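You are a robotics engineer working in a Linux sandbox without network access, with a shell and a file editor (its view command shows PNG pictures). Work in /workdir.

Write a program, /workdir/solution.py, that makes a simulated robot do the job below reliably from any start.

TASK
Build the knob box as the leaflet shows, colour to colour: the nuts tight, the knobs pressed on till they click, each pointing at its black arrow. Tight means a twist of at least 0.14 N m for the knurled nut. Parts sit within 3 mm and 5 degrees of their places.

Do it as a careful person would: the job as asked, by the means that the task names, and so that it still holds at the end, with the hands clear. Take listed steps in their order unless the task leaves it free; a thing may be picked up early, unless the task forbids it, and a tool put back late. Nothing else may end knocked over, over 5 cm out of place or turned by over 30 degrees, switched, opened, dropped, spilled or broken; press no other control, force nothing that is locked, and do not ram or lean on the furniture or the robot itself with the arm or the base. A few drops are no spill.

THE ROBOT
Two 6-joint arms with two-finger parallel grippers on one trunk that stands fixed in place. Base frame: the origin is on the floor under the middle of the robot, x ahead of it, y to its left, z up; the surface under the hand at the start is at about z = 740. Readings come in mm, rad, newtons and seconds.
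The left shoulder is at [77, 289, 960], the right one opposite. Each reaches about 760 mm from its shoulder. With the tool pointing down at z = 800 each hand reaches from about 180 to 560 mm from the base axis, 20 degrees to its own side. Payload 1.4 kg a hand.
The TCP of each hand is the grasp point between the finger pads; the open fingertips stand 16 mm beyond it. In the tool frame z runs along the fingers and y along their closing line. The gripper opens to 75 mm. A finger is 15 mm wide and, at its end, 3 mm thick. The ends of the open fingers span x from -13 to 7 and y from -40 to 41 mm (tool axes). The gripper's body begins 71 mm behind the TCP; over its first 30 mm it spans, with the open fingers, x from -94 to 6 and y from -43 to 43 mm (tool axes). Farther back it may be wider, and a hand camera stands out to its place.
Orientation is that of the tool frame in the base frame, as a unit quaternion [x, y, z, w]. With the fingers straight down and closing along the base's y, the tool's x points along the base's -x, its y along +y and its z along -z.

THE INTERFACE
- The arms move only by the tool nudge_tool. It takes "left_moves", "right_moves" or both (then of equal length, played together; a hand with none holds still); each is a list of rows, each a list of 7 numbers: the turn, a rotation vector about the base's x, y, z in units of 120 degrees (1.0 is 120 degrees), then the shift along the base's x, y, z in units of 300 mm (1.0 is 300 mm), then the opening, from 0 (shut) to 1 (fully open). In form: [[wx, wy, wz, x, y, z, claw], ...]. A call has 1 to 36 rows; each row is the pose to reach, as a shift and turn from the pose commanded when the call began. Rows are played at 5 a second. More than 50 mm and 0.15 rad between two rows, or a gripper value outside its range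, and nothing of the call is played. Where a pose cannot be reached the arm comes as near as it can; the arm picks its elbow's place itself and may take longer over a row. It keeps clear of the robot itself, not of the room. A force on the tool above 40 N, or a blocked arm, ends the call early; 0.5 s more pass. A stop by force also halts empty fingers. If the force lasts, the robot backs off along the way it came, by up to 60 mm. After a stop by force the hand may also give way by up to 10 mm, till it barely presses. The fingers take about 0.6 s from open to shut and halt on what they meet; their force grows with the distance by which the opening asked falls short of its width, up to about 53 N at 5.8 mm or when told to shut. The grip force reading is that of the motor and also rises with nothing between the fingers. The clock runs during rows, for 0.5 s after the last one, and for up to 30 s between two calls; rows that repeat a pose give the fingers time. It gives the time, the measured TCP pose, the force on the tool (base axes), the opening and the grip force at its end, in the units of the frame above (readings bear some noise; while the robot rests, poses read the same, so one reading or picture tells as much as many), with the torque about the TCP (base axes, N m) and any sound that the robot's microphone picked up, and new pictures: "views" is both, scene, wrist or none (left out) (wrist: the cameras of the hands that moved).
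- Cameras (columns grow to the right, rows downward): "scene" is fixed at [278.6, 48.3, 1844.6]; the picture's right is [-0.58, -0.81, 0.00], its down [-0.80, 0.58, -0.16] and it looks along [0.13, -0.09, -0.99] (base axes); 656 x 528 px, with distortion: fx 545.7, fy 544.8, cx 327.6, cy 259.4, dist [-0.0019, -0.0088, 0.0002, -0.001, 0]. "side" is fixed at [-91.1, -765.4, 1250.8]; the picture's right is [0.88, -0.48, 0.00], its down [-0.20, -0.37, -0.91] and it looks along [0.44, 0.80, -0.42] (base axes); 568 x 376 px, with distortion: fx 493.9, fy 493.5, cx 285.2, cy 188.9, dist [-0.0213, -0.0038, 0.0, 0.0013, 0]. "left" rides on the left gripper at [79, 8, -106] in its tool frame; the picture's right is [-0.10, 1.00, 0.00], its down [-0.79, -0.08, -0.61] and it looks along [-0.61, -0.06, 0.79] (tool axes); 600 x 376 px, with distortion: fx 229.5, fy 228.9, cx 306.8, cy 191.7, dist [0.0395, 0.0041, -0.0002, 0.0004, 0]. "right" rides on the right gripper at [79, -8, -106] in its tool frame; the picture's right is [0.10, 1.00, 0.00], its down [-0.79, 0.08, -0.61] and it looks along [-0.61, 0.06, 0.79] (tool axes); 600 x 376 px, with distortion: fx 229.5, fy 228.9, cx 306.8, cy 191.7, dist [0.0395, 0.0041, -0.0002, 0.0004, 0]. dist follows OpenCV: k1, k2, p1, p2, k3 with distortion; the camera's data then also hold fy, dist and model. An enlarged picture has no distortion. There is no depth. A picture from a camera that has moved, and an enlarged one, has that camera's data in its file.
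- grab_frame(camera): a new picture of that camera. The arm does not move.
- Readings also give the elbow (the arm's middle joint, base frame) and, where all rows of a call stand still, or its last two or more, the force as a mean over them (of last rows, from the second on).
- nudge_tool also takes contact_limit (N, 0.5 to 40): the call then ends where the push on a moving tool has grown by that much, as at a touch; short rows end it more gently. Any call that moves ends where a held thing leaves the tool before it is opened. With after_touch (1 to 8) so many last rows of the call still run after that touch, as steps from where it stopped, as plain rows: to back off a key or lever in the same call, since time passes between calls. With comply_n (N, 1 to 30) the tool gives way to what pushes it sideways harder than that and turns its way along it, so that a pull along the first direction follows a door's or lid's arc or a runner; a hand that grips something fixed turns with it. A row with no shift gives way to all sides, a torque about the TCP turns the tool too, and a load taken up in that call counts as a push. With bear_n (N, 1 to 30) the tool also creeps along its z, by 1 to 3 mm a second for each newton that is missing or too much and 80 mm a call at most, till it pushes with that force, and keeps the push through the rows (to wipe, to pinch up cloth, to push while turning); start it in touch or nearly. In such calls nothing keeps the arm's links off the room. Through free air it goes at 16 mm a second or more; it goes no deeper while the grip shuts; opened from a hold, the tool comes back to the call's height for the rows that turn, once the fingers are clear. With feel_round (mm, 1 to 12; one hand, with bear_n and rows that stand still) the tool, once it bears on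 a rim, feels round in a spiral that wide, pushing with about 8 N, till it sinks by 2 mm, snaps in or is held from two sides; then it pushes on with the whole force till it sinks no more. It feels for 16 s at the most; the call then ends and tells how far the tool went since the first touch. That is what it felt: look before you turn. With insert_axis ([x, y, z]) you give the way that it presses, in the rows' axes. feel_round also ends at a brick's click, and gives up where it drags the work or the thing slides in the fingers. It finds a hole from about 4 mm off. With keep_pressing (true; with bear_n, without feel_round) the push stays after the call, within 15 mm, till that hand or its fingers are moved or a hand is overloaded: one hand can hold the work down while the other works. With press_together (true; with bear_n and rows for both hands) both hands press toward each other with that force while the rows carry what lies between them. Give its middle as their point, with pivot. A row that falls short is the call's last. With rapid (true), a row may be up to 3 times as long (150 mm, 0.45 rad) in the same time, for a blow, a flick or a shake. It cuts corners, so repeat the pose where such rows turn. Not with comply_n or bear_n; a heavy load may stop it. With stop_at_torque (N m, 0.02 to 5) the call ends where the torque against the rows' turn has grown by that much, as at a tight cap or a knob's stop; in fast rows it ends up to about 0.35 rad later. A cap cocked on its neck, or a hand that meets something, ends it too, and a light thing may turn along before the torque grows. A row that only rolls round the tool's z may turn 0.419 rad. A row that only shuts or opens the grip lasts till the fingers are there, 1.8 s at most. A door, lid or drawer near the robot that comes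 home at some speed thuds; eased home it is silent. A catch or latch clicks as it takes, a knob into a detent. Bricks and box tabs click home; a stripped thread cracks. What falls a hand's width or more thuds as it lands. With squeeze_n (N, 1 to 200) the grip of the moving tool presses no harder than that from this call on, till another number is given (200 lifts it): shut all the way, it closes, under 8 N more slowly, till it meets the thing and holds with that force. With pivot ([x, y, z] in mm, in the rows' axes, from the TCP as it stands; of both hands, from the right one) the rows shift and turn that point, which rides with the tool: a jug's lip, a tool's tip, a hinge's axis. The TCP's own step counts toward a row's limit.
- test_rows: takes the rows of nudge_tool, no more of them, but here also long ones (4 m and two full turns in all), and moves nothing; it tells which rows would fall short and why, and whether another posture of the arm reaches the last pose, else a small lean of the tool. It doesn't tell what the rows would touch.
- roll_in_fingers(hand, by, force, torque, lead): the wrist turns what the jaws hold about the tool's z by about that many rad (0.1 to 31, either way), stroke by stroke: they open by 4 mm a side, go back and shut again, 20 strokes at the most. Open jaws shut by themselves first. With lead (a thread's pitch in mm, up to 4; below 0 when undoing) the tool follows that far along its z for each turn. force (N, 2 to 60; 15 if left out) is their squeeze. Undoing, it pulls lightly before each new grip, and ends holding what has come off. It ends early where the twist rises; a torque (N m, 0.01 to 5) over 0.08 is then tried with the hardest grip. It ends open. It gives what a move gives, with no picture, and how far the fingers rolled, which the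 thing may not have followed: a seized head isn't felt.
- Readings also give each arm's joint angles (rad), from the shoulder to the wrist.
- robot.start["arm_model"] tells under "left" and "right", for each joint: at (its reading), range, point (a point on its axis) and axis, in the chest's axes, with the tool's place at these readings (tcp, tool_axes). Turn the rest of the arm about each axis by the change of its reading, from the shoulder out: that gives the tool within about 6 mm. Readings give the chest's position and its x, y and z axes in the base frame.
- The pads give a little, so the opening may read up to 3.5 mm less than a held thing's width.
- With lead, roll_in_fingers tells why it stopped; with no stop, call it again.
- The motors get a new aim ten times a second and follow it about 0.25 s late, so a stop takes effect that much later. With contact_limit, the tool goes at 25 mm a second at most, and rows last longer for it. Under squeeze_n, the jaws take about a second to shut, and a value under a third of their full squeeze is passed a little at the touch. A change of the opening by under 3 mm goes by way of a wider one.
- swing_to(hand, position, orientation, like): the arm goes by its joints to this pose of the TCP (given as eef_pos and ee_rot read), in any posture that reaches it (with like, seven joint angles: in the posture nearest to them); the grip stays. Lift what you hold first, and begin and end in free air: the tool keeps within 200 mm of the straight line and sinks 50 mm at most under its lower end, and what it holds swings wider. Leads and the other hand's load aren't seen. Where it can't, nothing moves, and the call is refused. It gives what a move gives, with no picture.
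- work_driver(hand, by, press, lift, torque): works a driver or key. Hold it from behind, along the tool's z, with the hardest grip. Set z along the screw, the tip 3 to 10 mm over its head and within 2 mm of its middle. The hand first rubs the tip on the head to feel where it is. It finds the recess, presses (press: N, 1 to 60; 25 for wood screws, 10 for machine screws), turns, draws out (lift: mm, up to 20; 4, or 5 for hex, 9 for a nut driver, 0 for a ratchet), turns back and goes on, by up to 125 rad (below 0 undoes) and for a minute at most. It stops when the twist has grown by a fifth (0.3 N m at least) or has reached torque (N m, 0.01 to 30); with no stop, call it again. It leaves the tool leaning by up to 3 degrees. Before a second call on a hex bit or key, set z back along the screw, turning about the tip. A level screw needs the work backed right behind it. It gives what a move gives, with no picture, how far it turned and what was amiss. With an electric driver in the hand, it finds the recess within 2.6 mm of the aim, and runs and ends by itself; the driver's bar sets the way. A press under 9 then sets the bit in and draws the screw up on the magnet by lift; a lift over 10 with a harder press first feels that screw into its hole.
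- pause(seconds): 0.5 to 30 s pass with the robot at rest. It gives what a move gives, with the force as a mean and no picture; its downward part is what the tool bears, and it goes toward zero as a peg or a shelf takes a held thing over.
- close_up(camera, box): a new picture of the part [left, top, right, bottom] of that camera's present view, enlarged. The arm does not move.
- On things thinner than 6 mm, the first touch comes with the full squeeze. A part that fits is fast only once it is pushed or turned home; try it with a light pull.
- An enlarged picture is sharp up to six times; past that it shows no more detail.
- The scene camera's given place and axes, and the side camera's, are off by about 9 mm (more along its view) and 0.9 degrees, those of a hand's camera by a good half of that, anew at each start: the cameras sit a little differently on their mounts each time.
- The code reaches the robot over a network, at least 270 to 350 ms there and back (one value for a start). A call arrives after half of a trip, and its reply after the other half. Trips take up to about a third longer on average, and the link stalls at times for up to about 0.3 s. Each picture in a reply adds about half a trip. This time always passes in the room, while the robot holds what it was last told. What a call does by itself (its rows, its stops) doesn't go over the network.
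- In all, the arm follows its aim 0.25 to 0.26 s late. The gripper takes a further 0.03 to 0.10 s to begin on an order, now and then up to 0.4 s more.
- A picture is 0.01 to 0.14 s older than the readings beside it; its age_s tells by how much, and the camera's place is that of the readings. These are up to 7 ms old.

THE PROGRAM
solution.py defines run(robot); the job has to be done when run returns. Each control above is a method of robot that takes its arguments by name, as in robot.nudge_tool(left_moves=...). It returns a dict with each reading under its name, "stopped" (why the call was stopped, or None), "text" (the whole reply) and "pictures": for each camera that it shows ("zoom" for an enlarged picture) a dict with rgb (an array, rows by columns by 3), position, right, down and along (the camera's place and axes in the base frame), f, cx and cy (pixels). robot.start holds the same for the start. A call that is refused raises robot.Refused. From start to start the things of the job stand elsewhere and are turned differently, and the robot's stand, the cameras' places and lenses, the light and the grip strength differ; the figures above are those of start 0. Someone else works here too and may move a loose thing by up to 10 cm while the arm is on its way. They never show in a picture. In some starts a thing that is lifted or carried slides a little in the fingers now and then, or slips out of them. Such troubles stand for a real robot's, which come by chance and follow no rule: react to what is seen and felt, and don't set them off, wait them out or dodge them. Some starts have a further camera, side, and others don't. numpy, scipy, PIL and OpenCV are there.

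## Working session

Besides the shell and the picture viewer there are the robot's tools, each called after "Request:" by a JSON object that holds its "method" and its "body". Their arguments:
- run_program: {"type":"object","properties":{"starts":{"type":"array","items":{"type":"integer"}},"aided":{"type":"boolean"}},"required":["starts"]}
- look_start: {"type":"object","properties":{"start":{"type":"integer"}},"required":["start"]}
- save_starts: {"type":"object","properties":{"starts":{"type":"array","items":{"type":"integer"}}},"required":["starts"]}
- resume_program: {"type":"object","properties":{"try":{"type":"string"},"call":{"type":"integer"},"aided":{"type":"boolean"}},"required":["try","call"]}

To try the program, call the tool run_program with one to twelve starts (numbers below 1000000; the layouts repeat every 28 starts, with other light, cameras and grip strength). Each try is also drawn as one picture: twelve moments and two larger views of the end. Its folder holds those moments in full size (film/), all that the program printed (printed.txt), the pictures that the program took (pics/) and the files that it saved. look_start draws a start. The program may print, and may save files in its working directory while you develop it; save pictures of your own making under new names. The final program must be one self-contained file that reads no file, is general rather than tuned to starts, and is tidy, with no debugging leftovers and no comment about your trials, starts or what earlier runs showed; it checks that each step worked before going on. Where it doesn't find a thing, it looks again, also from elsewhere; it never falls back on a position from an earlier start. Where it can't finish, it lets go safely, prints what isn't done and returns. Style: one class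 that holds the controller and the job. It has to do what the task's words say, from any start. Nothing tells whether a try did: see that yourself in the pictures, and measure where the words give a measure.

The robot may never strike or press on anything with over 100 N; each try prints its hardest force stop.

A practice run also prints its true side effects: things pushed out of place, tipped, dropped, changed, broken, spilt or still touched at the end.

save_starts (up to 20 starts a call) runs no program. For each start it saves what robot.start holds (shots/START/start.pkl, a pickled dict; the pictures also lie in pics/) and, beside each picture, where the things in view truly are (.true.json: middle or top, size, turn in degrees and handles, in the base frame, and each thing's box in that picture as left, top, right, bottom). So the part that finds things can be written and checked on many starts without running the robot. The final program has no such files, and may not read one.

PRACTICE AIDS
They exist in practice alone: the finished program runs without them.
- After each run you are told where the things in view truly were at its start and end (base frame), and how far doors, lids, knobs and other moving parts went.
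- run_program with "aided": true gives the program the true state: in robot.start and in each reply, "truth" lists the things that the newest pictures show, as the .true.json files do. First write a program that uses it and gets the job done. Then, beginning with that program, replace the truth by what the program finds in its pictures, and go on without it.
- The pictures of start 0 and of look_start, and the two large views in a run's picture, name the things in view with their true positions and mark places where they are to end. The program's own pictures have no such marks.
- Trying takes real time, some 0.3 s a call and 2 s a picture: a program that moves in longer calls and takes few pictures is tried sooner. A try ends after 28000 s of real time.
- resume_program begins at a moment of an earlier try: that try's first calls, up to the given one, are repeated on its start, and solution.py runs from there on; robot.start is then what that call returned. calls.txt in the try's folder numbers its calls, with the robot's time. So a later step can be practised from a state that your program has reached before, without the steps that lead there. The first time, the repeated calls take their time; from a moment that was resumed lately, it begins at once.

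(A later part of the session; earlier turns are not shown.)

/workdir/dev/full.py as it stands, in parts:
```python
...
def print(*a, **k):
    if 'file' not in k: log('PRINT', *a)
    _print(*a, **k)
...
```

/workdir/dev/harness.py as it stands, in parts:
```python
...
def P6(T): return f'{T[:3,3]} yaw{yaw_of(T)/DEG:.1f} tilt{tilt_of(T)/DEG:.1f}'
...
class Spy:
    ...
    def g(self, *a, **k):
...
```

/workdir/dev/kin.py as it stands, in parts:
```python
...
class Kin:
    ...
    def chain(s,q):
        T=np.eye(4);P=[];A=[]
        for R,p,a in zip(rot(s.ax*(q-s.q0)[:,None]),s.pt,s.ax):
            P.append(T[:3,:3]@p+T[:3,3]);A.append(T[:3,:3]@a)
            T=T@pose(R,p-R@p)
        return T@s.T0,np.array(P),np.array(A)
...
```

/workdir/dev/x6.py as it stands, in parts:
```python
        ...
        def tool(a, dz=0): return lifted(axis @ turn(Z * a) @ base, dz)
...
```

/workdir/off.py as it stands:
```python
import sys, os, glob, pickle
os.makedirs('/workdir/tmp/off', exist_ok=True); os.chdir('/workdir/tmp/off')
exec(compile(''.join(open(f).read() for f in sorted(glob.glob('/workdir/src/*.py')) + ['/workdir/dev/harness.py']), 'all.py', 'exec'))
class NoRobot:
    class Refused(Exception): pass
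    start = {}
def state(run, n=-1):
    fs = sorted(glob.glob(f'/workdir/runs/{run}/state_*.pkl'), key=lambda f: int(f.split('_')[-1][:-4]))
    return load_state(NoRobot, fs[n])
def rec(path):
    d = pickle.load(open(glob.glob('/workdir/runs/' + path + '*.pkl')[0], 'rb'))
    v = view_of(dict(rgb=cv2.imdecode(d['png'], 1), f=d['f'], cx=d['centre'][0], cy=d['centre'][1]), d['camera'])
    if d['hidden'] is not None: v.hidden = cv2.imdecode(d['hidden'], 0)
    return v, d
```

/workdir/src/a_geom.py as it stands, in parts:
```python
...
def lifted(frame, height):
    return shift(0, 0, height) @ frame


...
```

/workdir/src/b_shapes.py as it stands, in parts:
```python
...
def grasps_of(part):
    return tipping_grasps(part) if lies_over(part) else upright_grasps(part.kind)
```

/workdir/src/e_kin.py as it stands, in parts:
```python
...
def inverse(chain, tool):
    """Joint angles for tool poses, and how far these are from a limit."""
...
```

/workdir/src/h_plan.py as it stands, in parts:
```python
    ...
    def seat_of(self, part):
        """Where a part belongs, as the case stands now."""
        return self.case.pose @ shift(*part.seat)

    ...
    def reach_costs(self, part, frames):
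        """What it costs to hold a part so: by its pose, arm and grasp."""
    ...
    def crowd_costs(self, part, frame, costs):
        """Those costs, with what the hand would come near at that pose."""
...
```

Request:
{"method": "run_program", "body": {"starts": [1,2,7,8,11,13,14,15], "aided": true}}

```text
start 1: the program ran to its end; ended at 2180 s after 1138 calls; force stops 0; side effects: none; picture: runs/025_start1/film.png
truly, at the start (base frame, mm): knob box case middle [411.0, 58.0, 761.0], turned 83.0 degrees; red potentiometer middle [395.0, 426.0, 764.0], turned 32.0 degrees; yellow potentiometer middle [622.0, 294.0, 769.0], turned -49.0 degrees; green potentiometer middle [621.0, 128.0, 769.0], turned 48.0 degrees; blue potentiometer middle [507.0, 390.0, 769.0], turned 36.0 degrees; front panel middle [543.0, 65.0, 758.0], turned -90.0 degrees; knurled nut middle [418.0, 313.0, 753.0], turned -170.0 degrees; red knob middle [502.0, -143.0, 758.0], turned -141.0 degrees; knurled nut middle [549.0, 294.0, 753.0], turned -101.0 degrees; yellow knob middle [336.0, -75.0, 749.0], turned 81.0 degrees; knurled nut middle [353.0, -187.0, 744.0], turned -73.0 degrees; green knob middle [452.0, -195.0, 758.0], turned 34.0 degrees; knurled nut middle [490.0, -265.0, 753.0], turned -90.0 degrees; blue knob middle [503.0, -97.0, 758.0], turned -110.0 degrees; knob project board middle [555.0, 65.0, 748.0], turned -90.0 degrees; blue wiping cloth middle [525.0, -438.0, 754.0], its own corners [[651.0, -549.0, 741.0], [653.0, -358.0, 741.0], [401.0, -347.0, 741.0], [395.0, -506.0, 741.0]], 45% lying open
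truly, at the end (base frame, mm): knob box case middle [343.0, -1.0, 752.0], turned -91.0 degrees; red potentiometer middle [343.0, 83.0, 768.0], turned -93.0 degrees; yellow potentiometer middle [342.0, 27.0, 768.0], turned -93.0 degrees; green potentiometer middle [341.0, -29.0, 768.0], turned -92.0 degrees; blue potentiometer middle [341.0, -85.0, 768.0], turned -93.0 degrees; front panel middle [344.0, -1.0, 765.0], turned -91.0 degrees; knurled nut middle [348.0, 83.0, 770.0], turned 120.0 degrees; red knob middle [348.0, 83.0, 784.0], turned -91.0 degrees; knurled nut middle [347.0, 27.0, 770.0], turned 146.0 degrees; yellow knob middle [347.0, 27.0, 784.0], turned -91.0 degrees; knurled nut middle [346.0, -29.0, 770.0], turned -72.0 degrees; green knob middle [346.0, -29.0, 784.0], turned -90.0 degrees; knurled nut middle [345.0, -85.0, 770.0], turned -115.0 degrees; blue knob middle [345.0, -85.0, 784.0], turned -91.0 degrees; blue wiping cloth middle [525.0, -438.0, 754.0], its own corners [[651.0, -549.0, 741.0], [653.0, -358.0, 741.0], [401.0, -347.0, 741.0], [395.0, -506.0, 741.0]], 45% lying open
Mishap: the fingers shut to 22.5 mm on the yellow pot
Mishap: stopped in row 9 (left hand): the held thing left the tool; the commanded pose is now the measured one
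Mishap: the yellow nut is not where it was
The box is built.

start 2: the program ran to its end; ended at 589 s after 379 calls; force stops 0; side effects: none; picture: runs/025_start2/film.png
truly, at the start (base frame, mm): knob box case middle [402.0, 72.0, 756.0], turned -165.0 degrees; red potentiometer middle [393.0, 167.0, 760.0], turned -124.0 degrees; yellow potentiometer middle [474.0, 481.0, 760.0], turned 141.0 degrees; green potentiometer middle [328.0, 237.0, 760.0], turned -156.0 degrees; blue potentiometer middle [656.0, 217.0, 769.0], turned 118.0 degrees; front panel middle [593.0, 115.0, 758.0], turned -90.0 degrees; knurled nut middle [472.0, 395.0, 753.0], turned 22.0 degrees; red knob middle [574.0, -107.0, 758.0], turned -76.0 degrees; knurled nut middle [537.0, 336.0, 753.0], turned -41.0 degrees; yellow knob middle [516.0, -46.0, 758.0], turned 171.0 degrees; knurled nut middle [444.0, -154.0, 751.0], turned 87.0 degrees; green knob middle [317.0, -26.0, 749.0], turned 64.0 degrees; knurled nut middle [553.0, -163.0, 753.0], turned -90.0 degrees; blue knob middle [593.0, -49.0, 758.0], turned 22.0 degrees; blue wiping cloth middle [575.0, -388.0, 754.0], its own corners [[701.0, -499.0, 741.0], [703.0, -308.0, 741.0], [451.0, -297.0, 741.0], [445.0, -455.0, 741.0]], 45% lying open; knob project board middle [605.0, 115.0, 748.0], turned -90.0 degrees
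truly, at the end (base frame, mm): knob box case middle [328.0, -7.0, 752.0], turned -90.0 degrees; red potentiometer middle [325.0, 78.0, 768.0], turned -90.0 degrees; yellow potentiometer middle [326.0, 21.0, 768.0], turned -90.0 degrees; green potentiometer middle [326.0, -35.0, 768.0], turned -90.0 degrees; blue potentiometer middle [327.0, -91.0, 768.0], turned -89.0 degrees; front panel middle [593.0, 115.0, 758.0], turned -90.0 degrees; knurled nut middle [472.0, 395.0, 753.0], turned 22.0 degrees; red knob middle [574.0, -107.0, 758.0], turned -76.0 degrees; knurled nut middle [537.0, 336.0, 753.0], turned -41.0 degrees; yellow knob middle [516.0, -46.0, 758.0], turned 171.0 degrees; knurled nut middle [444.0, -154.0, 751.0], turned 87.0 degrees; green knob middle [282.0, 185.0, 749.0], turned 90.0 degrees; knurled nut middle [553.0, -163.0, 753.0], turned -90.0 degrees; blue knob middle [593.0, -49.0, 758.0], turned 22.0 degrees; blue wiping cloth middle [575.0, -388.0, 754.0], its own corners [[701.0, -499.0, 741.0], [703.0, -308.0, 741.0], [451.0, -297.0, 741.0], [445.0, -455.0, 741.0]], 45% lying open
Mishap: no hand can get at the panel
Mishap: no hand can get at the panel
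Mishap: no hand can get at the panel
Mishap: no hand can get at the panel
Mishap: no hand can get at the panel
Mishap: no hand can get at the panel
Not done: fitting the panel, fitting the red nut, tightening the red nut, fitting the yellow nut, tightening the yellow nut, fitting the green nut, tightening the green nut, fitting the blue nut, tightening the blue nut, fitting the red knob, fitting the yellow knob, fitting the green knob, fitting the blue knob

start 7: the program ran to its end; ended at 2019 s after 1075 calls; force stops 0; side effects: none; picture: runs/025_start7/film.png
truly, at the start (base frame, mm): knob box case middle [629.0, 41.0, 761.0], turned -91.0 degrees; red potentiometer middle [362.0, 144.0, 760.0], turned 132.0 degrees; yellow potentiometer middle [471.0, 165.0, 769.0], turned -45.0 degrees; green potentiometer middle [392.0, 335.0, 765.0], turned -142.0 degrees; blue potentiometer middle [610.0, 227.0, 769.0], turned 172.0 degrees; front panel middle [543.0, 65.0, 758.0], turned -90.0 degrees; knurled nut middle [460.0, 343.0, 753.0], turned -90.0 degrees; red knob middle [503.0, -155.0, 758.0], turned -55.0 degrees; knurled nut middle [603.0, 321.0, 753.0], turned 50.0 degrees; yellow knob middle [332.0, -35.0, 749.0], turned -127.0 degrees; knurled nut middle [447.0, -250.0, 753.0], turned -9.0 degrees; green knob middle [271.0, -59.0, 749.0], turned -27.0 degrees; knurled nut middle [558.0, -185.0, 753.0], turned 176.0 degrees; blue knob middle [484.0, -82.0, 758.0], turned -57.0 degrees; knob project board middle [555.0, 65.0, 748.0], turned -90.0 degrees; blue wiping cloth middle [525.0, -438.0, 754.0], its own corners [[651.0, -549.0, 741.0], [653.0, -358.0, 741.0], [401.0, -347.0, 741.0], [395.0, -506.0, 741.0]], 45%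 lying open
truly, at the end (base frame, mm): knob box case middle [345.0, -4.0, 752.0], turned -90.0 degrees; red potentiometer middle [344.0, 80.0, 768.0], turned -91.0 degrees; yellow potentiometer middle [344.0, 24.0, 768.0], turned -92.0 degrees; green potentiometer middle [344.0, -32.0, 768.0], turned -92.0 degrees; blue potentiometer middle [344.0, -88.0, 768.0], turned -93.0 degrees; front panel middle [345.0, -4.0, 765.0], turned -90.0 degrees; knurled nut middle [348.0, 80.0, 770.0], turned -155.0 degrees; red knob middle [348.0, 80.0, 784.0], turned -90.0 degrees; knurled nut middle [348.0, 24.0, 770.0], turned -12.0 degrees; yellow knob middle [348.0, 24.0, 784.0], turned -90.0 degrees; knurled nut middle [348.0, -88.0, 770.0], turned -20.0 degrees; green knob middle [348.0, -32.0, 784.0], turned -90.0 degrees; knurled nut middle [348.0, -32.0, 770.0], turned -104.0 degrees; blue knob middle [348.0, -88.0, 784.0], turned -90.0 degrees; blue wiping cloth middle [525.0, -438.0, 754.0], its own corners [[651.0, -549.0, 741.0], [653.0, -358.0, 741.0], [401.0, -347.0, 741.0], [395.0, -506.0, 741.0]], 45% lying open
Mishap: stopped in row 5 (left hand): the held thing left the tool; the commanded pose is now the measured one
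Mishap: the left arm fell short
Mishap: the red nut is stuck half way
The box is built.

start 8: the program ran to its end; ended at 756 s after 545 calls; force stops 0; side effects: none; picture: runs/025_start8/film.png
truly, at the start (base frame, mm): knob box case middle [413.0, 31.0, 757.0], turned -17.0 degrees; red potentiometer middle [625.0, 128.0, 769.0], turned 47.0 degrees; yellow potentiometer middle [439.0, 322.0, 763.0], turned -52.0 degrees; green potentiometer middle [693.0, -118.0, 769.0], turned -42.0 degrees; blue potentiometer middle [378.0, 152.0, 760.0], turned -142.0 degrees; front panel middle [593.0, -35.0, 758.0], turned -90.0 degrees; knurled nut middle [477.0, 265.0, 753.0], turned 92.0 degrees; red knob middle [593.0, -248.0, 758.0], turned -43.0 degrees; knurled nut middle [603.0, 304.0, 753.0], turned 162.0 degrees; yellow knob middle [507.0, -152.0, 758.0], turned 0.0 degrees; knurled nut middle [446.0, -321.0, 748.0], turned 160.0 degrees; green knob middle [485.0, -246.0, 758.0], turned 53.0 degrees; knurled nut middle [596.0, -369.0, 753.0], turned 175.0 degrees; blue knob middle [553.0, -197.0, 758.0], turned -110.0 degrees; blue wiping cloth middle [575.0, -538.0, 754.0], its own corners [[701.0, -649.0, 741.0], [703.0, -458.0, 741.0], [451.0, -447.0, 741.0], [445.0, -606.0, 741.0]], 45% lying open
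truly, at the end (base frame, mm): knob box case middle [340.0, 1.0, 752.0], turned -90.0 degrees; red potentiometer middle [338.0, 85.0, 768.0], turned -90.0 degrees; yellow potentiometer middle [339.0, 29.0, 768.0], turned -90.0 degrees; green potentiometer middle [339.0, -27.0, 768.0], turned -89.0 degrees; blue potentiometer middle [338.0, -83.0, 768.0], turned -90.0 degrees; front panel middle [593.0, -35.0, 758.0], turned -90.0 degrees; knurled nut middle [477.0, 265.0, 753.0], turned 92.0 degrees; red knob middle [593.0, -248.0, 758.0], turned -43.0 degrees; knurled nut middle [603.0, 304.0, 753.0], turned 162.0 degrees; yellow knob middle [507.0, -152.0, 758.0], turned 0.0 degrees; knurled nut middle [446.0, -321.0, 748.0], turned 160.0 degrees; green knob middle [485.0, -246.0, 758.0], turned 53.0 degrees; knurled nut middle [596.0, -369.0, 753.0], turned 175.0 degrees; blue knob middle [553.0, -197.0, 758.0], turned -110.0 degrees
Mishap: no hand can get at the panel
Mishap: no hand can get at the panel
Mishap: no hand can get at the panel
Mishap: no hand can get at the panel
Mishap: no hand can get at the panel
Mishap: no hand can get at the panel
Not done: fitting the panel, fitting the red nut, tightening the red nut, fitting the yellow nut, tightening the yellow nut, fitting the green nut, tightening the green nut, fitting the blue nut, tightening the blue nut, fitting the red knob, fitting the yellow knob, fitting the green knob, fitting the blue knob

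start 11: the program ran to its end; ended at 912 s after 713 calls; force stops 0; side effects: none; picture: runs/025_start11/film.png
truly, at the start (base frame, mm): knob box case middle [405.0, 50.0, 756.0], turned 158.0 degrees; red potentiometer middle [634.0, 344.0, 769.0], turned 64.0 degrees; yellow potentiometer middle [484.0, 378.0, 765.0], turned 128.0 degrees; green potentiometer middle [492.0, -45.0, 769.0], turned -88.0 degrees; blue potentiometer middle [694.0, 137.0, 769.0], turned -101.0 degrees; front panel middle [593.0, 15.0, 758.0], turned -90.0 degrees; knurled nut middle [465.0, 302.0, 753.0], turned 8.0 degrees; red knob middle [595.0, -172.0, 758.0], turned -163.0 degrees; knurled nut middle [625.0, 276.0, 753.0], turned 0.0 degrees; yellow knob middle [446.0, -124.0, 754.0], turned -14.0 degrees; knurled nut middle [352.0, -238.0, 744.0], turned -179.0 degrees; green knob middle [432.0, -224.0, 752.0], turned 98.0 degrees; knurled nut middle [534.0, -291.0, 753.0], turned -31.0 degrees; blue knob middle [553.0, -147.0, 758.0], turned -110.0 degrees; blue wiping cloth middle [575.0, -488.0, 754.0], its own corners [[701.0, -599.0, 741.0], [703.0, -408.0, 741.0], [451.0, -397.0, 741.0], [445.0, -556.0, 741.0]], 45% lying open
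truly, at the end (base frame, mm): knob box case middle [337.0, -14.0, 752.0], turned -90.0 degrees; red potentiometer middle [335.0, 71.0, 768.0], turned -90.0 degrees; yellow potentiometer middle [336.0, 14.0, 768.0], turned -91.0 degrees; green potentiometer middle [335.0, -42.0, 768.0], turned -89.0 degrees; blue potentiometer middle [335.0, -97.0, 768.0], turned -90.0 degrees; front panel middle [593.0, 15.0, 758.0], turned -90.0 degrees; knurled nut middle [465.0, 302.0, 753.0], turned 8.0 degrees; red knob middle [595.0, -172.0, 758.0], turned -163.0 degrees; knurled nut middle [625.0, 276.0, 753.0], turned 0.0 degrees; yellow knob middle [446.0, -124.0, 754.0], turned -14.0 degrees; knurled nut middle [352.0, -238.0, 744.0], turned -179.0 degrees; green knob middle [432.0, -224.0, 752.0], turned 98.0 degrees; knurled nut middle [534.0, -291.0, 753.0], turned -31.0 degrees; blue knob middle [553.0, -147.0, 758.0], turned -110.0 degrees; blue wiping cloth middle [575.0, -488.0, 754.0], its own corners [[701.0, -599.0, 741.0], [703.0, -408.0, 741.0], [451.0, -397.0, 741.0], [445.0, -556.0, 741.0]], 45% lying open
Mishap: no hand can get at the panel
Mishap: no hand can get at the panel
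Mishap: no hand can get at the panel
Mishap: no hand can get at the panel
Mishap: no hand can get at the panel
Mishap: no hand can get at the panel
Not done: fitting the panel, fitting the red nut, tightening the red nut, fitting the yellow nut, tightening the yellow nut, fitting the green nut, tightening the green nut, fitting the blue nut, tightening the blue nut, fitting the red knob, fitting the yellow knob, fitting the green knob, fitting the blue knob

start 13: the program ran to its end; ended at 2106 s after 1120 calls; force stops 0; side effects: none; picture: runs/025_start13/film.png
truly, at the start (base frame, mm): knob box case middle [379.0, 52.0, 752.0], turned 96.0 degrees; red potentiometer middle [503.0, -16.0, 769.0], turned -89.0 degrees; yellow potentiometer middle [686.0, 71.0, 769.0], turned 68.0 degrees; green potentiometer middle [626.0, 234.0, 769.0], turned 45.0 degrees; blue potentiometer middle [529.0, 345.0, 769.0], turned -40.0 degrees; front panel middle [593.0, 15.0, 758.0], turned -90.0 degrees; knurled nut middle [451.0, 267.0, 750.0], turned -158.0 degrees; red knob middle [584.0, -237.0, 758.0], turned -99.0 degrees; knurled nut middle [565.0, 295.0, 753.0], turned -90.0 degrees; yellow knob middle [502.0, -152.0, 758.0], turned 175.0 degrees; knurled nut middle [419.0, -292.0, 744.0], turned 178.0 degrees; green knob middle [486.0, -247.0, 758.0], turned -110.0 degrees; knurled nut middle [625.0, -311.0, 753.0], turned -32.0 degrees; blue knob middle [553.0, -147.0, 758.0], turned -110.0 degrees; blue wiping cloth middle [575.0, -488.0, 754.0], its own corners [[701.0, -599.0, 741.0], [703.0, -408.0, 741.0], [451.0, -397.0, 741.0], [445.0, -555.0, 741.0]], 45% lying open; knob project board middle [605.0, 15.0, 748.0], turned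 -90.0 degrees
truly, at the end (base frame, mm): knob box case middle [336.0, -1.0, 752.0], turned -90.0 degrees; red potentiometer middle [335.0, 83.0, 768.0], turned -93.0 degrees; yellow potentiometer middle [335.0, 27.0, 768.0], turned -92.0 degrees; green potentiometer middle [335.0, -29.0, 768.0], turned -92.0 degrees; blue potentiometer middle [335.0, -85.0, 768.0], turned -93.0 degrees; front panel middle [337.0, -1.0, 765.0], turned -90.0 degrees; knurled nut middle [340.0, 27.0, 770.0], turned 134.0 degrees; red knob middle [340.0, 83.0, 784.0], turned -90.0 degrees; knurled nut middle [340.0, 83.0, 770.0], turned 72.0 degrees; yellow knob middle [340.0, 27.0, 784.0], turned -90.0 degrees; knurled nut middle [339.0, -85.0, 770.0], turned 169.0 degrees; green knob middle [340.0, -29.0, 784.0], turned -90.0 degrees; knurled nut middle [340.0, -29.0, 770.0], turned 21.0 degrees; blue knob middle [339.0, -85.0, 784.0], turned -90.0 degrees
Mishap: no hand can get at the panel
Mishap: the blue nut is not where it was
The box is built.

start 14: the program ran to its end; ended at 2047 s after 1006 calls; force stops 0; side effects: none; picture: runs/025_start14/film.png
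truly, at the start (base frame, mm): knob box case middle [641.0, 144.0, 761.0], turned 100.0 degrees; red potentiometer middle [537.0, 479.0, 769.0], turned -131.0 degrees; yellow potentiometer middle [298.0, 247.0, 760.0], turned 35.0 degrees; green potentiometer middle [549.0, 356.0, 769.0], turned 25.0 degrees; blue potentiometer middle [334.0, 166.0, 760.0], turned -87.0 degrees; front panel middle [543.0, 165.0, 758.0], turned -90.0 degrees; knurled nut middle [415.0, 416.0, 753.0], turned -12.0 degrees; red knob middle [554.0, -13.0, 758.0], turned 55.0 degrees; knurled nut middle [425.0, 561.0, 744.0], turned -43.0 degrees; yellow knob middle [332.0, 59.0, 749.0], turned -161.0 degrees; knurled nut middle [437.0, -95.0, 753.0], turned -55.0 degrees; green knob middle [476.0, -41.0, 758.0], turned 76.0 degrees; knurled nut middle [536.0, -126.0, 753.0], turned -48.0 degrees; blue knob middle [503.0, 3.0, 758.0], turned -110.0 degrees; blue wiping cloth middle [525.0, -338.0, 754.0], its own corners [[651.0, -449.0, 741.0], [653.0, -258.0, 741.0], [401.0, -247.0, 741.0], [395.0, -406.0, 741.0]], 45% lying open; knob project board middle [555.0, 165.0, 748.0], turned -90.0 degrees
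truly, at the end (base frame, mm): knob box case middle [341.0, 4.0, 752.0], turned -91.0 degrees; red potentiometer middle [341.0, 88.0, 768.0], turned -93.0 degrees; yellow potentiometer middle [340.0, 32.0, 768.0], turned -93.0 degrees; green potentiometer middle [340.0, -24.0, 768.0], turned -93.0 degrees; blue potentiometer middle [339.0, -80.0, 768.0], turned -93.0 degrees; front panel middle [341.0, 4.0, 765.0], turned -91.0 degrees; knurled nut middle [345.0, 32.0, 770.0], turned -73.0 degrees; red knob middle [346.0, 88.0, 784.0], turned -91.0 degrees; knurled nut middle [346.0, 88.0, 770.0], turned 174.0 degrees; yellow knob middle [345.0, 32.0, 784.0], turned -91.0 degrees; knurled nut middle [344.0, -80.0, 770.0], turned -4.0 degrees; green knob middle [344.0, -24.0, 784.0], turned -91.0 degrees; knurled nut middle [344.0, -24.0, 770.0], turned -59.0 degrees; blue knob middle [344.0, -80.0, 784.0], turned -90.0 degrees; blue wiping cloth middle [525.0, -338.0, 754.0], its own corners [[651.0, -449.0, 741.0], [653.0, -258.0, 741.0], [401.0, -247.0, 741.0], [395.0, -406.0, 741.0]], 45% lying open; knob project board middle [555.0, 165.0, 748.0], turned -90.0 degrees
Mishap: the panel is not seen in the fingers
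Mishap: the green nut is not where it was
The box is built.

start 15: the program ran to its end; ended at 1277 s after 792 calls; force stops 0; side effects: none; picture: runs/025_start15/film.png
truly, at the start (base frame, mm): knob box case middle [500.0, 15.0, 761.0], turned -90.0 degrees; red potentiometer middle [503.0, 206.0, 769.0], turned -15.0 degrees; yellow potentiometer middle [609.0, 255.0, 769.0], turned -51.0 degrees; green potentiometer middle [305.0, 124.0, 760.0], turned -104.0 degrees; blue potentiometer middle [686.0, 114.0, 769.0], turned 85.0 degrees; front panel middle [593.0, 15.0, 758.0], turned -90.0 degrees; knurled nut middle [444.0, 349.0, 750.0], turned -83.0 degrees; red knob middle [542.0, -258.0, 758.0], turned 174.0 degrees; knurled nut middle [531.0, 352.0, 753.0], turned 7.0 degrees; yellow knob middle [386.0, -105.0, 749.0], turned 2.0 degrees; knurled nut middle [471.0, -283.0, 753.0], turned -107.0 degrees; green knob middle [367.0, -193.0, 749.0], turned -167.0 degrees; knurled nut middle [567.0, -303.0, 753.0], turned 96.0 degrees; blue knob middle [599.0, -182.0, 758.0], turned -129.0 degrees; knob project board middle [605.0, 15.0, 748.0], turned -90.0 degrees
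truly, at the end (base frame, mm): knob box case middle [342.0, 14.0, 752.0], turned -90.0 degrees; red potentiometer middle [340.0, 98.0, 768.0], turned -91.0 degrees; yellow potentiometer middle [341.0, 42.0, 768.0], turned -91.0 degrees; green potentiometer middle [341.0, -14.0, 768.0], turned -90.0 degrees; blue potentiometer middle [253.0, -17.0, 752.0], turned 138.0 degrees; front panel middle [593.0, 15.0, 758.0], turned -90.0 degrees; knurled nut middle [444.0, 349.0, 750.0], turned -83.0 degrees; red knob middle [542.0, -258.0, 758.0], turned 174.0 degrees; knurled nut middle [531.0, 352.0, 753.0], turned 7.0 degrees; yellow knob middle [316.0, -239.0, 749.0], turned 0.0 degrees; knurled nut middle [471.0, -283.0, 753.0], turned -107.0 degrees; green knob middle [367.0, -193.0, 749.0], turned -167.0 degrees; knurled nut middle [567.0, -303.0, 753.0], turned 96.0 degrees; blue knob middle [599.0, -182.0, 758.0], turned -129.0 degrees; blue wiping cloth middle [575.0, -488.0, 754.0], its own corners [[701.0, -599.0, 741.0], [703.0, -408.0, 741.0], [451.0, -397.0, 741.0], [445.0, -555.0, 741.0]], 45% lying open
Mishap: the blue pot is not seen in the fingers
Mishap: stopped in row 1 (left hand): the held thing left the tool; the commanded pose is now the measured one
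Mishap: the fingers shut to 0.0 mm on the blue pot
Mishap: the blue pot is not seen in its place
Mishap: the blue pot is not seen in its place
Mishap: the blue pot is not seen in its place
Not done: fitting the blue pot, fitting the panel, fitting the red nut, tightening the red nut, fitting the yellow nut, tightening the yellow nut, fitting the green nut, tightening the green nut, fitting the blue nut, tightening the blue nut, fitting the red knob, fitting the yellow knob, fitting the green knob, fitting the blue knob
```

```bash
cd /workdir; cat > tmp/p1.py <<'EOF'
exec(open('/workdir/off.py').read())
for r in (2, 8, 11):
    b = state(f'025_start{r}'); p = b.panel; G = grasps_of(p); print(r, P6(p.pose), [a.chain.foot - a.nominal.foot for a in b.arms])
    t1 = p.pose @ np.array([g.tool for g in G])
    m = np.array([[inverse(a.chain, lifted(t1, h))[1] for a in b.arms] for h in (0, 45, 70)])
    c1 = b.reach_costs(p, [p.pose])[0]; c2 = b.crowd_costs(p, p.pose, np.zeros_like(c1)); c3 = b.crowd_costs(p, lifted(b.seat_of(p), 8), b.reach_costs(p, [b.seat_of(p)])[0])
    for k in np.argsort(-m[2].ravel())[:40:8]:
        a, i = divmod(k, len(G)); print('  ', a, G[i].lean, G[i].tool[:3, 3], np.round(m[:, a, i] * 100), c1[a, i], c2[a, i], c3[a, i])
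EOF
python3 tmp/p1.py; for s in 1 7 13 14 15; do echo == $s; ./lg 025_start$s 175 | grep -v 'site_case\|fit_in\|\] pick\|PRINT' | grep -B4 'ERR' | grep -v '^--' | head -32; done
```

```text
2 [600.8 109.1 757. ] yaw-90.2 tilt0.8 [array([ 3.7, -0.7,  2.7]), array([-1.1, -0.2,  1.9])]
   0 50 [-7.3 -0.7  9.4] [18. 13.  8.] 10.471420452548545 0.025 9.037127979244884
   0 45 [-48.   -0.8  10. ] [15.  9.  2.] inf 0.025 8.765794264428648
   0 -30 [11.9 -0.8 11. ] [ 8.  5. -2.] inf 0.025 inf
   0 20 [14.7  0.  16.1] [-13. -13. -13.] inf 0.025 7.101731446291152
   0 0 [-14.    0.   14.9] [-13. -13. -13.] inf 0.025 6.143260699187689
8 [592.5 -32.  757. ] yaw-89.8 tilt0.6 [array([-9.9,  3. ,  5.6]), array([-15.5,   0.3,   1.9])]
   1 40 [-9.3  0.8 10.4] [-13. -13. -13.] inf 0.04855770274379655 6.950611798906474
   1 0 [14.  -0.8 10. ] [-13. -13. -13.] inf 0.025 3.0959278294226675
   1 45 [-8.   0.8 10. ] [-13. -13. -13.] inf 0.13889963056876747 7.976155517448166
   1 34 [-10.9  -0.8  10.9] [-13. -13. -13.] inf 0.025 5.889957518486129
   0 -10 [-69.6   0.8  10.8] [-13. -13. -13.] inf 0.025 inf
11 [589.8  19.4 757. ] yaw-89.5 tilt0.5 [array([-7.5, -3. ,  2.9]), array([-4.2, -3.1,  1.2])]
   0 50 [-77.3  -0.7   9.4] [25. 21. 18.] 11.579344179089292 0.025 11.493565594760211
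   0 -30 [-58.1  -0.8  11. ] [15. 13.  8.] 10.905067096274394 0.025 inf
   0 50 [-77.3   0.    9.4] [12.  7. -1.] inf 0.025 9.849566536482898
   1 -10 [42.4  0.8 10.8] [-13. -13. -13.] inf 0.025 4.60163925151275
   1 -10 [-0.4  0.  10.8] [-13. -13. -13.] inf 0.025 inf
== 1
[186 347] find 0186_170 yellow pot s0.88 m1.21 n281 d [-0.1 0.1 -0.9 0.1 -0.7 0.3] [619.9 299.9 748.2] yaw-48.5 tilt0.2 0.3s
[186 347] plan yellow pot left lean 27 w 9 final True [340.7 29.2 747.2] yaw-90.2 tilt0.0
[192 356] settle [0.4 -1. -2.1 0.3 0.3 0.4]
[193 357] grip left (0, 30) 22.5 F [-2. 0.2 0.1]
[193 357] ERR pick the fingers shut to 22.5 mm on the yellow pot
[384 626] plan red nut left lean 0 w 21 final True [336.4 82.2 763.4] yaw-29.8 tilt0.0
[387 632] lower [-0.4 0.5 -0.8] (-0.5 0.1 z-2.1 F3) (-0.5 -0.6 z-2.4 F5) rot [-0. -0.2 0.2]
[388 634] grip left (0, 30) 19.5 F [-1. 0.4 4.6]
[389 636] NOTE nudge_tool ['stopped in row 9 (left hand): the held thing left the tool; the commanded pose is now the measured one']
[390 637] ERR travel stopped in row 9 (left hand): the held thing left the tool; the commanded pose is now the measured one
[561 976] travel left [541.1 297.9 810.8] miss [-0.7 -1.4 -0.3 -0.3 0.3 -0.2]
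[562 976] find 0562_427 yellow nut s0.04 m0.06 n94 d [-22.9 23.6 12.2 2.6 -1.1 0.2] [517.7 321.5 761.5] yaw0.2 tilt2.7 0.1s
[562 976] find 0562_428 yellow nut s0.27 m0.25 n88 d [-16.1 27.4 22.2 -17.3 18.2 0.1] [524.5 325.3 771.5] yaw-0.2 tilt26.4 0.1s
[562 976] find 0562_429 yellow nut s0.14 m0.02 n81 d [-23.1 25.4 15.8 -0.8 0.7 -29.7] [517.6 325. 765.5] yaw-29.8 tilt24.0 0.1s
[562 976] ERR pick the yellow nut is not where it was
[269 456] travel right [210. -330. 960.] miss [-0.1 -0.8 -1.1 0.2 0.3 -0.3]
[270 461] travel left [588.8 40.6 811.5] miss [-0.9 0.6 -2.6 -0. 0.7 0.3]
[271 461] find 0271_172 panel s0.79 m0.78 n430 d [-0.5 -2.7 -2.3 -0. 0. -0.3] [589.3 16.7 754.7] yaw-89.7 tilt0.4 0.4s
[271 461] find 0271_173 panel s0.79 m0.78 n430 d [-0.5 -2.7 -2.3 -0. 0.1 -0.3] [589.3 16.7 754.7] yaw-89.7 tilt0.4 1.4s
[271 461] ERR plan no hand can get at the panel
[355 545] travel right [210. -330. 960.] miss [-0.1 -0.5 -1.4 0.2 0.4 0.]
[356 550] travel left [589.5 39.4 811.4] miss [-0.6 -0.8 -1.6 -0. 0.4 -0.1]
[357 550] find 0357_303 panel s0.79 m0.78 n432 d [-0.6 -0.7 -2.6 0.2 0.2 -0.1] [589.9 17.5 754.4] yaw-89.5 tilt0.5 0.5s
[357 550] find 0357_304 panel s0.79 m0.78 n432 d [-0.6 -0.7 -2.6 0.2 0.2 -0.1] [589.9 17.5 754.4] yaw-89.5 tilt0.5 1.8s
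[357 550] ERR plan no hand can get at the panel
[444 636] travel right [210. -330. 960.] miss [-1. 0.4 -0.4 0.3 0.3 -0.1]
[445 640] travel left [589.5 39.4 811.4] miss [-0.5 -1.3 -1.5 -0.1 0.4 -0.2]
[446 640] find 0446_432 panel s0.79 m0.79 n439 d [-1.1 -0.5 -1.9 0.3 0.2 -0.1] [589.5 17.7 755.1] yaw-89.5 tilt0.4 0.5s
[446 640] find 0446_433 panel s0.79 m0.79 n439 d [-1.1 -0.5 -1.9 0.3 0.2 -0.1] [589.5 17.7 755.1] yaw-89.5 tilt0.4 1.6s
[446 640] ERR plan no hand can get at the panel
[535 723] travel right [210. -330. 960.] miss [-0.1 -0.4 -1.5 0.2 0.5 -0.1]
[536 728] travel left [589.5 39.4 811.4] miss [-0.9 0.1 -4.4 -0. 0.4 0.2]
== 7
[113 214] travel left [342.7 1.2 787.9] miss [22.3 -22.3 21.4 -3.8 -5.3 0.2]
[114 214] find 0114_080 case s0.48 m0.65 n301 d [0.2 -1.2 -3.7 -0.8 -1.6 8.5] [320.8 22.7 739.8] yaw-81.7 tilt4.8 0.3s
[114 214] find 0114_081 case s0.70 m0.58 n221 d [16.5 6.2 -16.6 -5.8 9.5 -4.2] [337.1 30. 726.9] yaw-95.0 tilt14.7 0.7s
[115 217] NOTE nudge_tool ['stopped in row 5 (left hand): the held thing left the tool; the commanded pose is now the measured one']
[116 218] ERR put_down stopped in row 5 (left hand): the held thing left the tool; the commanded pose is now the measured one
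[149 252] find 0149_129 case s0.80 m1.13 n972 d [-2.1 -2.2 0.7 -0.3 0.9 -0.4] [318.6 25. 740.7] yaw-89.0 tilt0.9 2.9s
[150 261] travel left [249.5 130.9 877.3] miss [-1.9 0. -2.1 0.5 0.1 -0.4]
[151 261] find 0151_130 case s0.79 m1.13 n935 d [0.1 1.4 -1. 0.4 0.1 0.4] [319. 28.9 739.] yaw-88.3 tilt0.4 1.2s
[152 267] NOTE nudge_tool ["left hand out of reach, approached as far as the arm can: row 16 (row 16: the arm would meet the robot's body; short by 5.0 mm and 0.14 rad)"]
[153 268] ERR travel the left arm fell short
[496 888] find 0496_230 case s0.81 m0.85 n430 d [-0.2 0.7 1.3 -0.6 -1. 0.1] [339.1 -4.6 739.5] yaw-91.2 tilt1.2 0.8s
[497 888] find 0497_231 red nut s0.63 m0.83 n92 d [0.4 -0.9 0.5 -5.4 -3.1 0.1] [343.7 78.6 765.3] yaw-91.1 tilt6.3 0.1s
[497 888] find 0497_232 red nut s0.63 m0.83 n92 d [0.4 -0.9 0.5 -5.4 -3.1 0.1] [343.7 78.6 765.3] yaw-91.1 tilt6.3 0.3s
[497 888] SEAT red nut False [0.4 -0.9 0.5 -5.4 -3.1 0.1] TRUE [0. 1. -0.5 -66.] tilt 0
[497 888] ERR tighten the red nut is stuck half way
== 13
[271 479] plan panel right lean 50 w 58 final True [338.4 -7.4 765.1] yaw-90.6 tilt0.0
[272 486] travel left [210. 330. 960.] miss [-1.1 -0.5 0.2 -0. 0.6 0.2]
[273 490] travel right [597.9 -37.4 811.2] miss [-0.7 -0.1 -1.1 0. 0.2 0.1]
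[274 490] find 0274_158 panel s0.87 m0.87 n488 d [-2.6 0.8 -1.5 -0.2 -0.4 -0.] [595.9 12.7 755.5] yaw-89.8 tilt0.5 0.4s
[274 490] ERR plan no hand can get at the panel
[804 1557] travel right [627. -316.2 811.8] miss [0.9 1.8 4. 0. -0.6 0.]
[805 1557] find 0805_315 blue nut s0.11 m0.06 n150 d [-21.2 -14.3 -9.7 -4.6 -0.7 -1.4] [608.4 -330.6 739.5] yaw-1.3 tilt5.4 0.1s
[805 1557] find 0805_316 blue nut s0.16 m0.21 n158 d [-12. -33.9 -3.9 -3.9 -29. -1.3] [617.6 -350.2 745.3] yaw-1.4 tilt30.4 0.1s
[805 1557] find 0805_317 blue nut s0.44 m0.46 n137 d [-16.7 -18. -9.6 57.7 1.7 2.7] [612.7 -332.6 740.] yaw2.8 tilt82.7 0.1s
[805 1557] ERR pick the blue nut is not where it was
== 14
[595 1209] travel right [398.5 -103.2 799.5] miss [1.5 0.4 -1.9 -0.3 0.1 0.1]
[596 1209] find 0596_235 green nut s0.65 m0.05 n13 d [-7.8 5.6 -13.3 -77.5 69.6 60.9] [402.4 -97.5 732.9] yaw0.1 tilt7.4 0.1s
[596 1209] find 0596_236 green nut s0.44 m0.45 n119 d [33.4 -25.3 28.5 -18.5 -20.4 -11.1] [443.7 -128.4 774.7] yaw-78.4 tilt113.8 0.2s
[596 1209] find 0596_237 green nut s0.62 m0.17 n30 d [-8.3 4.6 -4.1 -10.5 -2.7 92.] [398. -96.8 738.3] yaw91.2 tilt17.4 0.2s
[596 1209] ERR pick the green nut is not where it was
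== 15
[255 444] put_down left 
[256 449] travel left [251.4 5.1 796.7] miss [2.3 -0.4 1.3 -0.3 -0. 0.4]
[257 449] find 0257_162 blue pot s0.20 m0.06 n153 d [-3. 7.2 5.8 -5.1 2.7 -3.8] [244.7 7.8 769.5] yaw-4.2 tilt5.5 0.2s
[257 449] find 0257_163 blue pot s0.21 m0.08 n151 d [-11.9 -4.1 4.7 -5.1 12.7 -5.] [235.8 -3.5 768.3] yaw-5.4 tilt13.5 0.3s
[257 449] ERR put_down the blue pot is not seen in the fingers
[257 449] withdraw 
[258 451] NOTE nudge_tool ['stopped in row 1 (left hand): the held thing left the tool; the commanded pose is now the measured one']
[259 452] ERR withdraw stopped in row 1 (left hand): the held thing left the tool; the commanded pose is now the measured one
[325 550] find 0325_285 blue pot s0.70 m0.85 n133 d [-0.6 -31.5 19.1 -132. -2. 1.2] [247.1 27.1 756.4] yaw2.2 tilt110.1 3.3s
[325 550] plan blue pot right lean 110 w 9 final False [370. -260. 751.8] yaw-87.8 tilt90.0
[327 559] settle [-1. -1.3 0.1 0.2 0. -0.]
[328 561] grip right (0, 30) 0.0 F [-0.7 -1.3 0.5]
[328 561] ERR pick the fingers shut to 0.0 mm on the blue pot
[478 799] travel right [310.8 -146.4 949.5] miss [0.2 0.6 1.5 0.4 -0.5 0.8]
[479 799] find 0479_466 case s0.77 m0.97 n1281 d [-1.2 0.4 -2.7 -0.2 0.8 0.2] [331.3 14.9 738.1] yaw-89.7 tilt0.6 0.5s
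[480 799] find 0480_467 blue pot s0.32 m0.39 n201 d [-2.4 -3.8 -8.3 -2.3 2.9 -1.1] [332.5 -72.8 738.1] yaw-90.8 tilt3.7 0.2s
[480 799] find 0480_468 blue pot s0.32 m0.41 n218 d [-3.2 -3.1 -8.1 0.6 6. -3.4] [331.7 -72.2 738.2] yaw-93.1 tilt6.0 0.5s
[480 799] ERR sits_right the blue pot is not seen in its place
[633 1037] travel right [218. -59.5 926.7] miss [0.4 -0.7 1.8 -0.3 -0.1 0.6]
[634 1037] find 0634_642 case s0.77 m0.94 n550 d [-0.2 0.6 -0.6 -0.2 0.8 0.1] [332.4 15.2 740.3] yaw-89.8 tilt0.6 0.5s
[635 1037] find 0635_643 blue pot s0.23 m0.30 n236 d [-8.2 -2.9 -0.1 -0.7 1.4 -0.4] [327.6 -71.8 748.4] yaw-90.3 tilt1.6 0.2s
[635 1037] find 0635_644 blue pot s0.21 m0.32 n252 d [-0.5 -4.3 1.9 -10.2 -16.5 -0.7] [335.3 -73.2 750.3] yaw-90.5 tilt19.4 0.4s
[635 1037] ERR sits_right the blue pot is not seen in its place
[789 1271] travel right [197.1 -58. 960.4] miss [0.5 1.8 0.1 -0.1 -0.3 0.6]
[790 1271] find 0790_818 case s0.77 m0.99 n535 d [0.1 -0.1 -1. -0.3 0.8 -0.] [332.7 14.5 739.7] yaw-89.9 tilt0.6 0.4s
[791 1271] find 0791_819 blue pot s0.27 m0.30 n240 d [-7.9 -2.6 0.8 -0.5 2.6 -0.2] [328. -72.1 749.] yaw-90.1 tilt2.6 0.2s
[791 1271] find 0791_820 blue pot s0.23 m0.34 n230 d [-2. -1.7 -6.2 -11.1 -1.2 0.3] [334. -71.2 741.9] yaw-89.5 tilt11.1 0.5s
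[791 1271] ERR sits_right the blue pot is not seen in its place
```

```bash
cd /workdir && ls && wc -l src/* && cat mk build.sh lg && ls runs | tail -20
```

```text
build.sh
dev
dry.py
ed.py
lg
mk
mont.py
off.py
pics
runs
shots
solution.py
src
start0
surv.py
tmp
  113 src/a_geom.py
  259 src/b_shapes.py
  176 src/c_fit.py
  250 src/d_find.py
   88 src/e_kin.py
  217 src/f_motion.py
  191 src/g_see.py
  119 src/g_survey.py
  131 src/h_plan.py
  122 src/i_job.py
  139 src/j_build.py
   97 src/k_job.py
 1902 total
#!/bin/sh
# mk [STOP tag] [RESUME state file]
printf "STOP = '%s'\nRESUME = '/workdir/%s'\n" "$1" "$2" > dev/conf.py
./build.sh dev/harness.py dev/conf.py dev/full.py
#!/bin/sh
cat src/*.py "$@" > solution.py && python3 -c "import ast;ast.parse(open('solution.py').read())" && wc -l solution.py
#!/bin/sh
# lg RUN [cols]
cat runs/$1*/log.txt | sed 's/  */ /g; s/\[ /[/g; s/ \]/]/g' | cut -c1-${2:-260}
022_start39
022_start41
022_start42
022_start43
022_start44
023_start0
023_start1
023_start2
023_start4
023_start5
023_start7
024_start3
025_start1
025_start11
025_start13
025_start14
025_start15
025_start2
025_start7
025_start8
```

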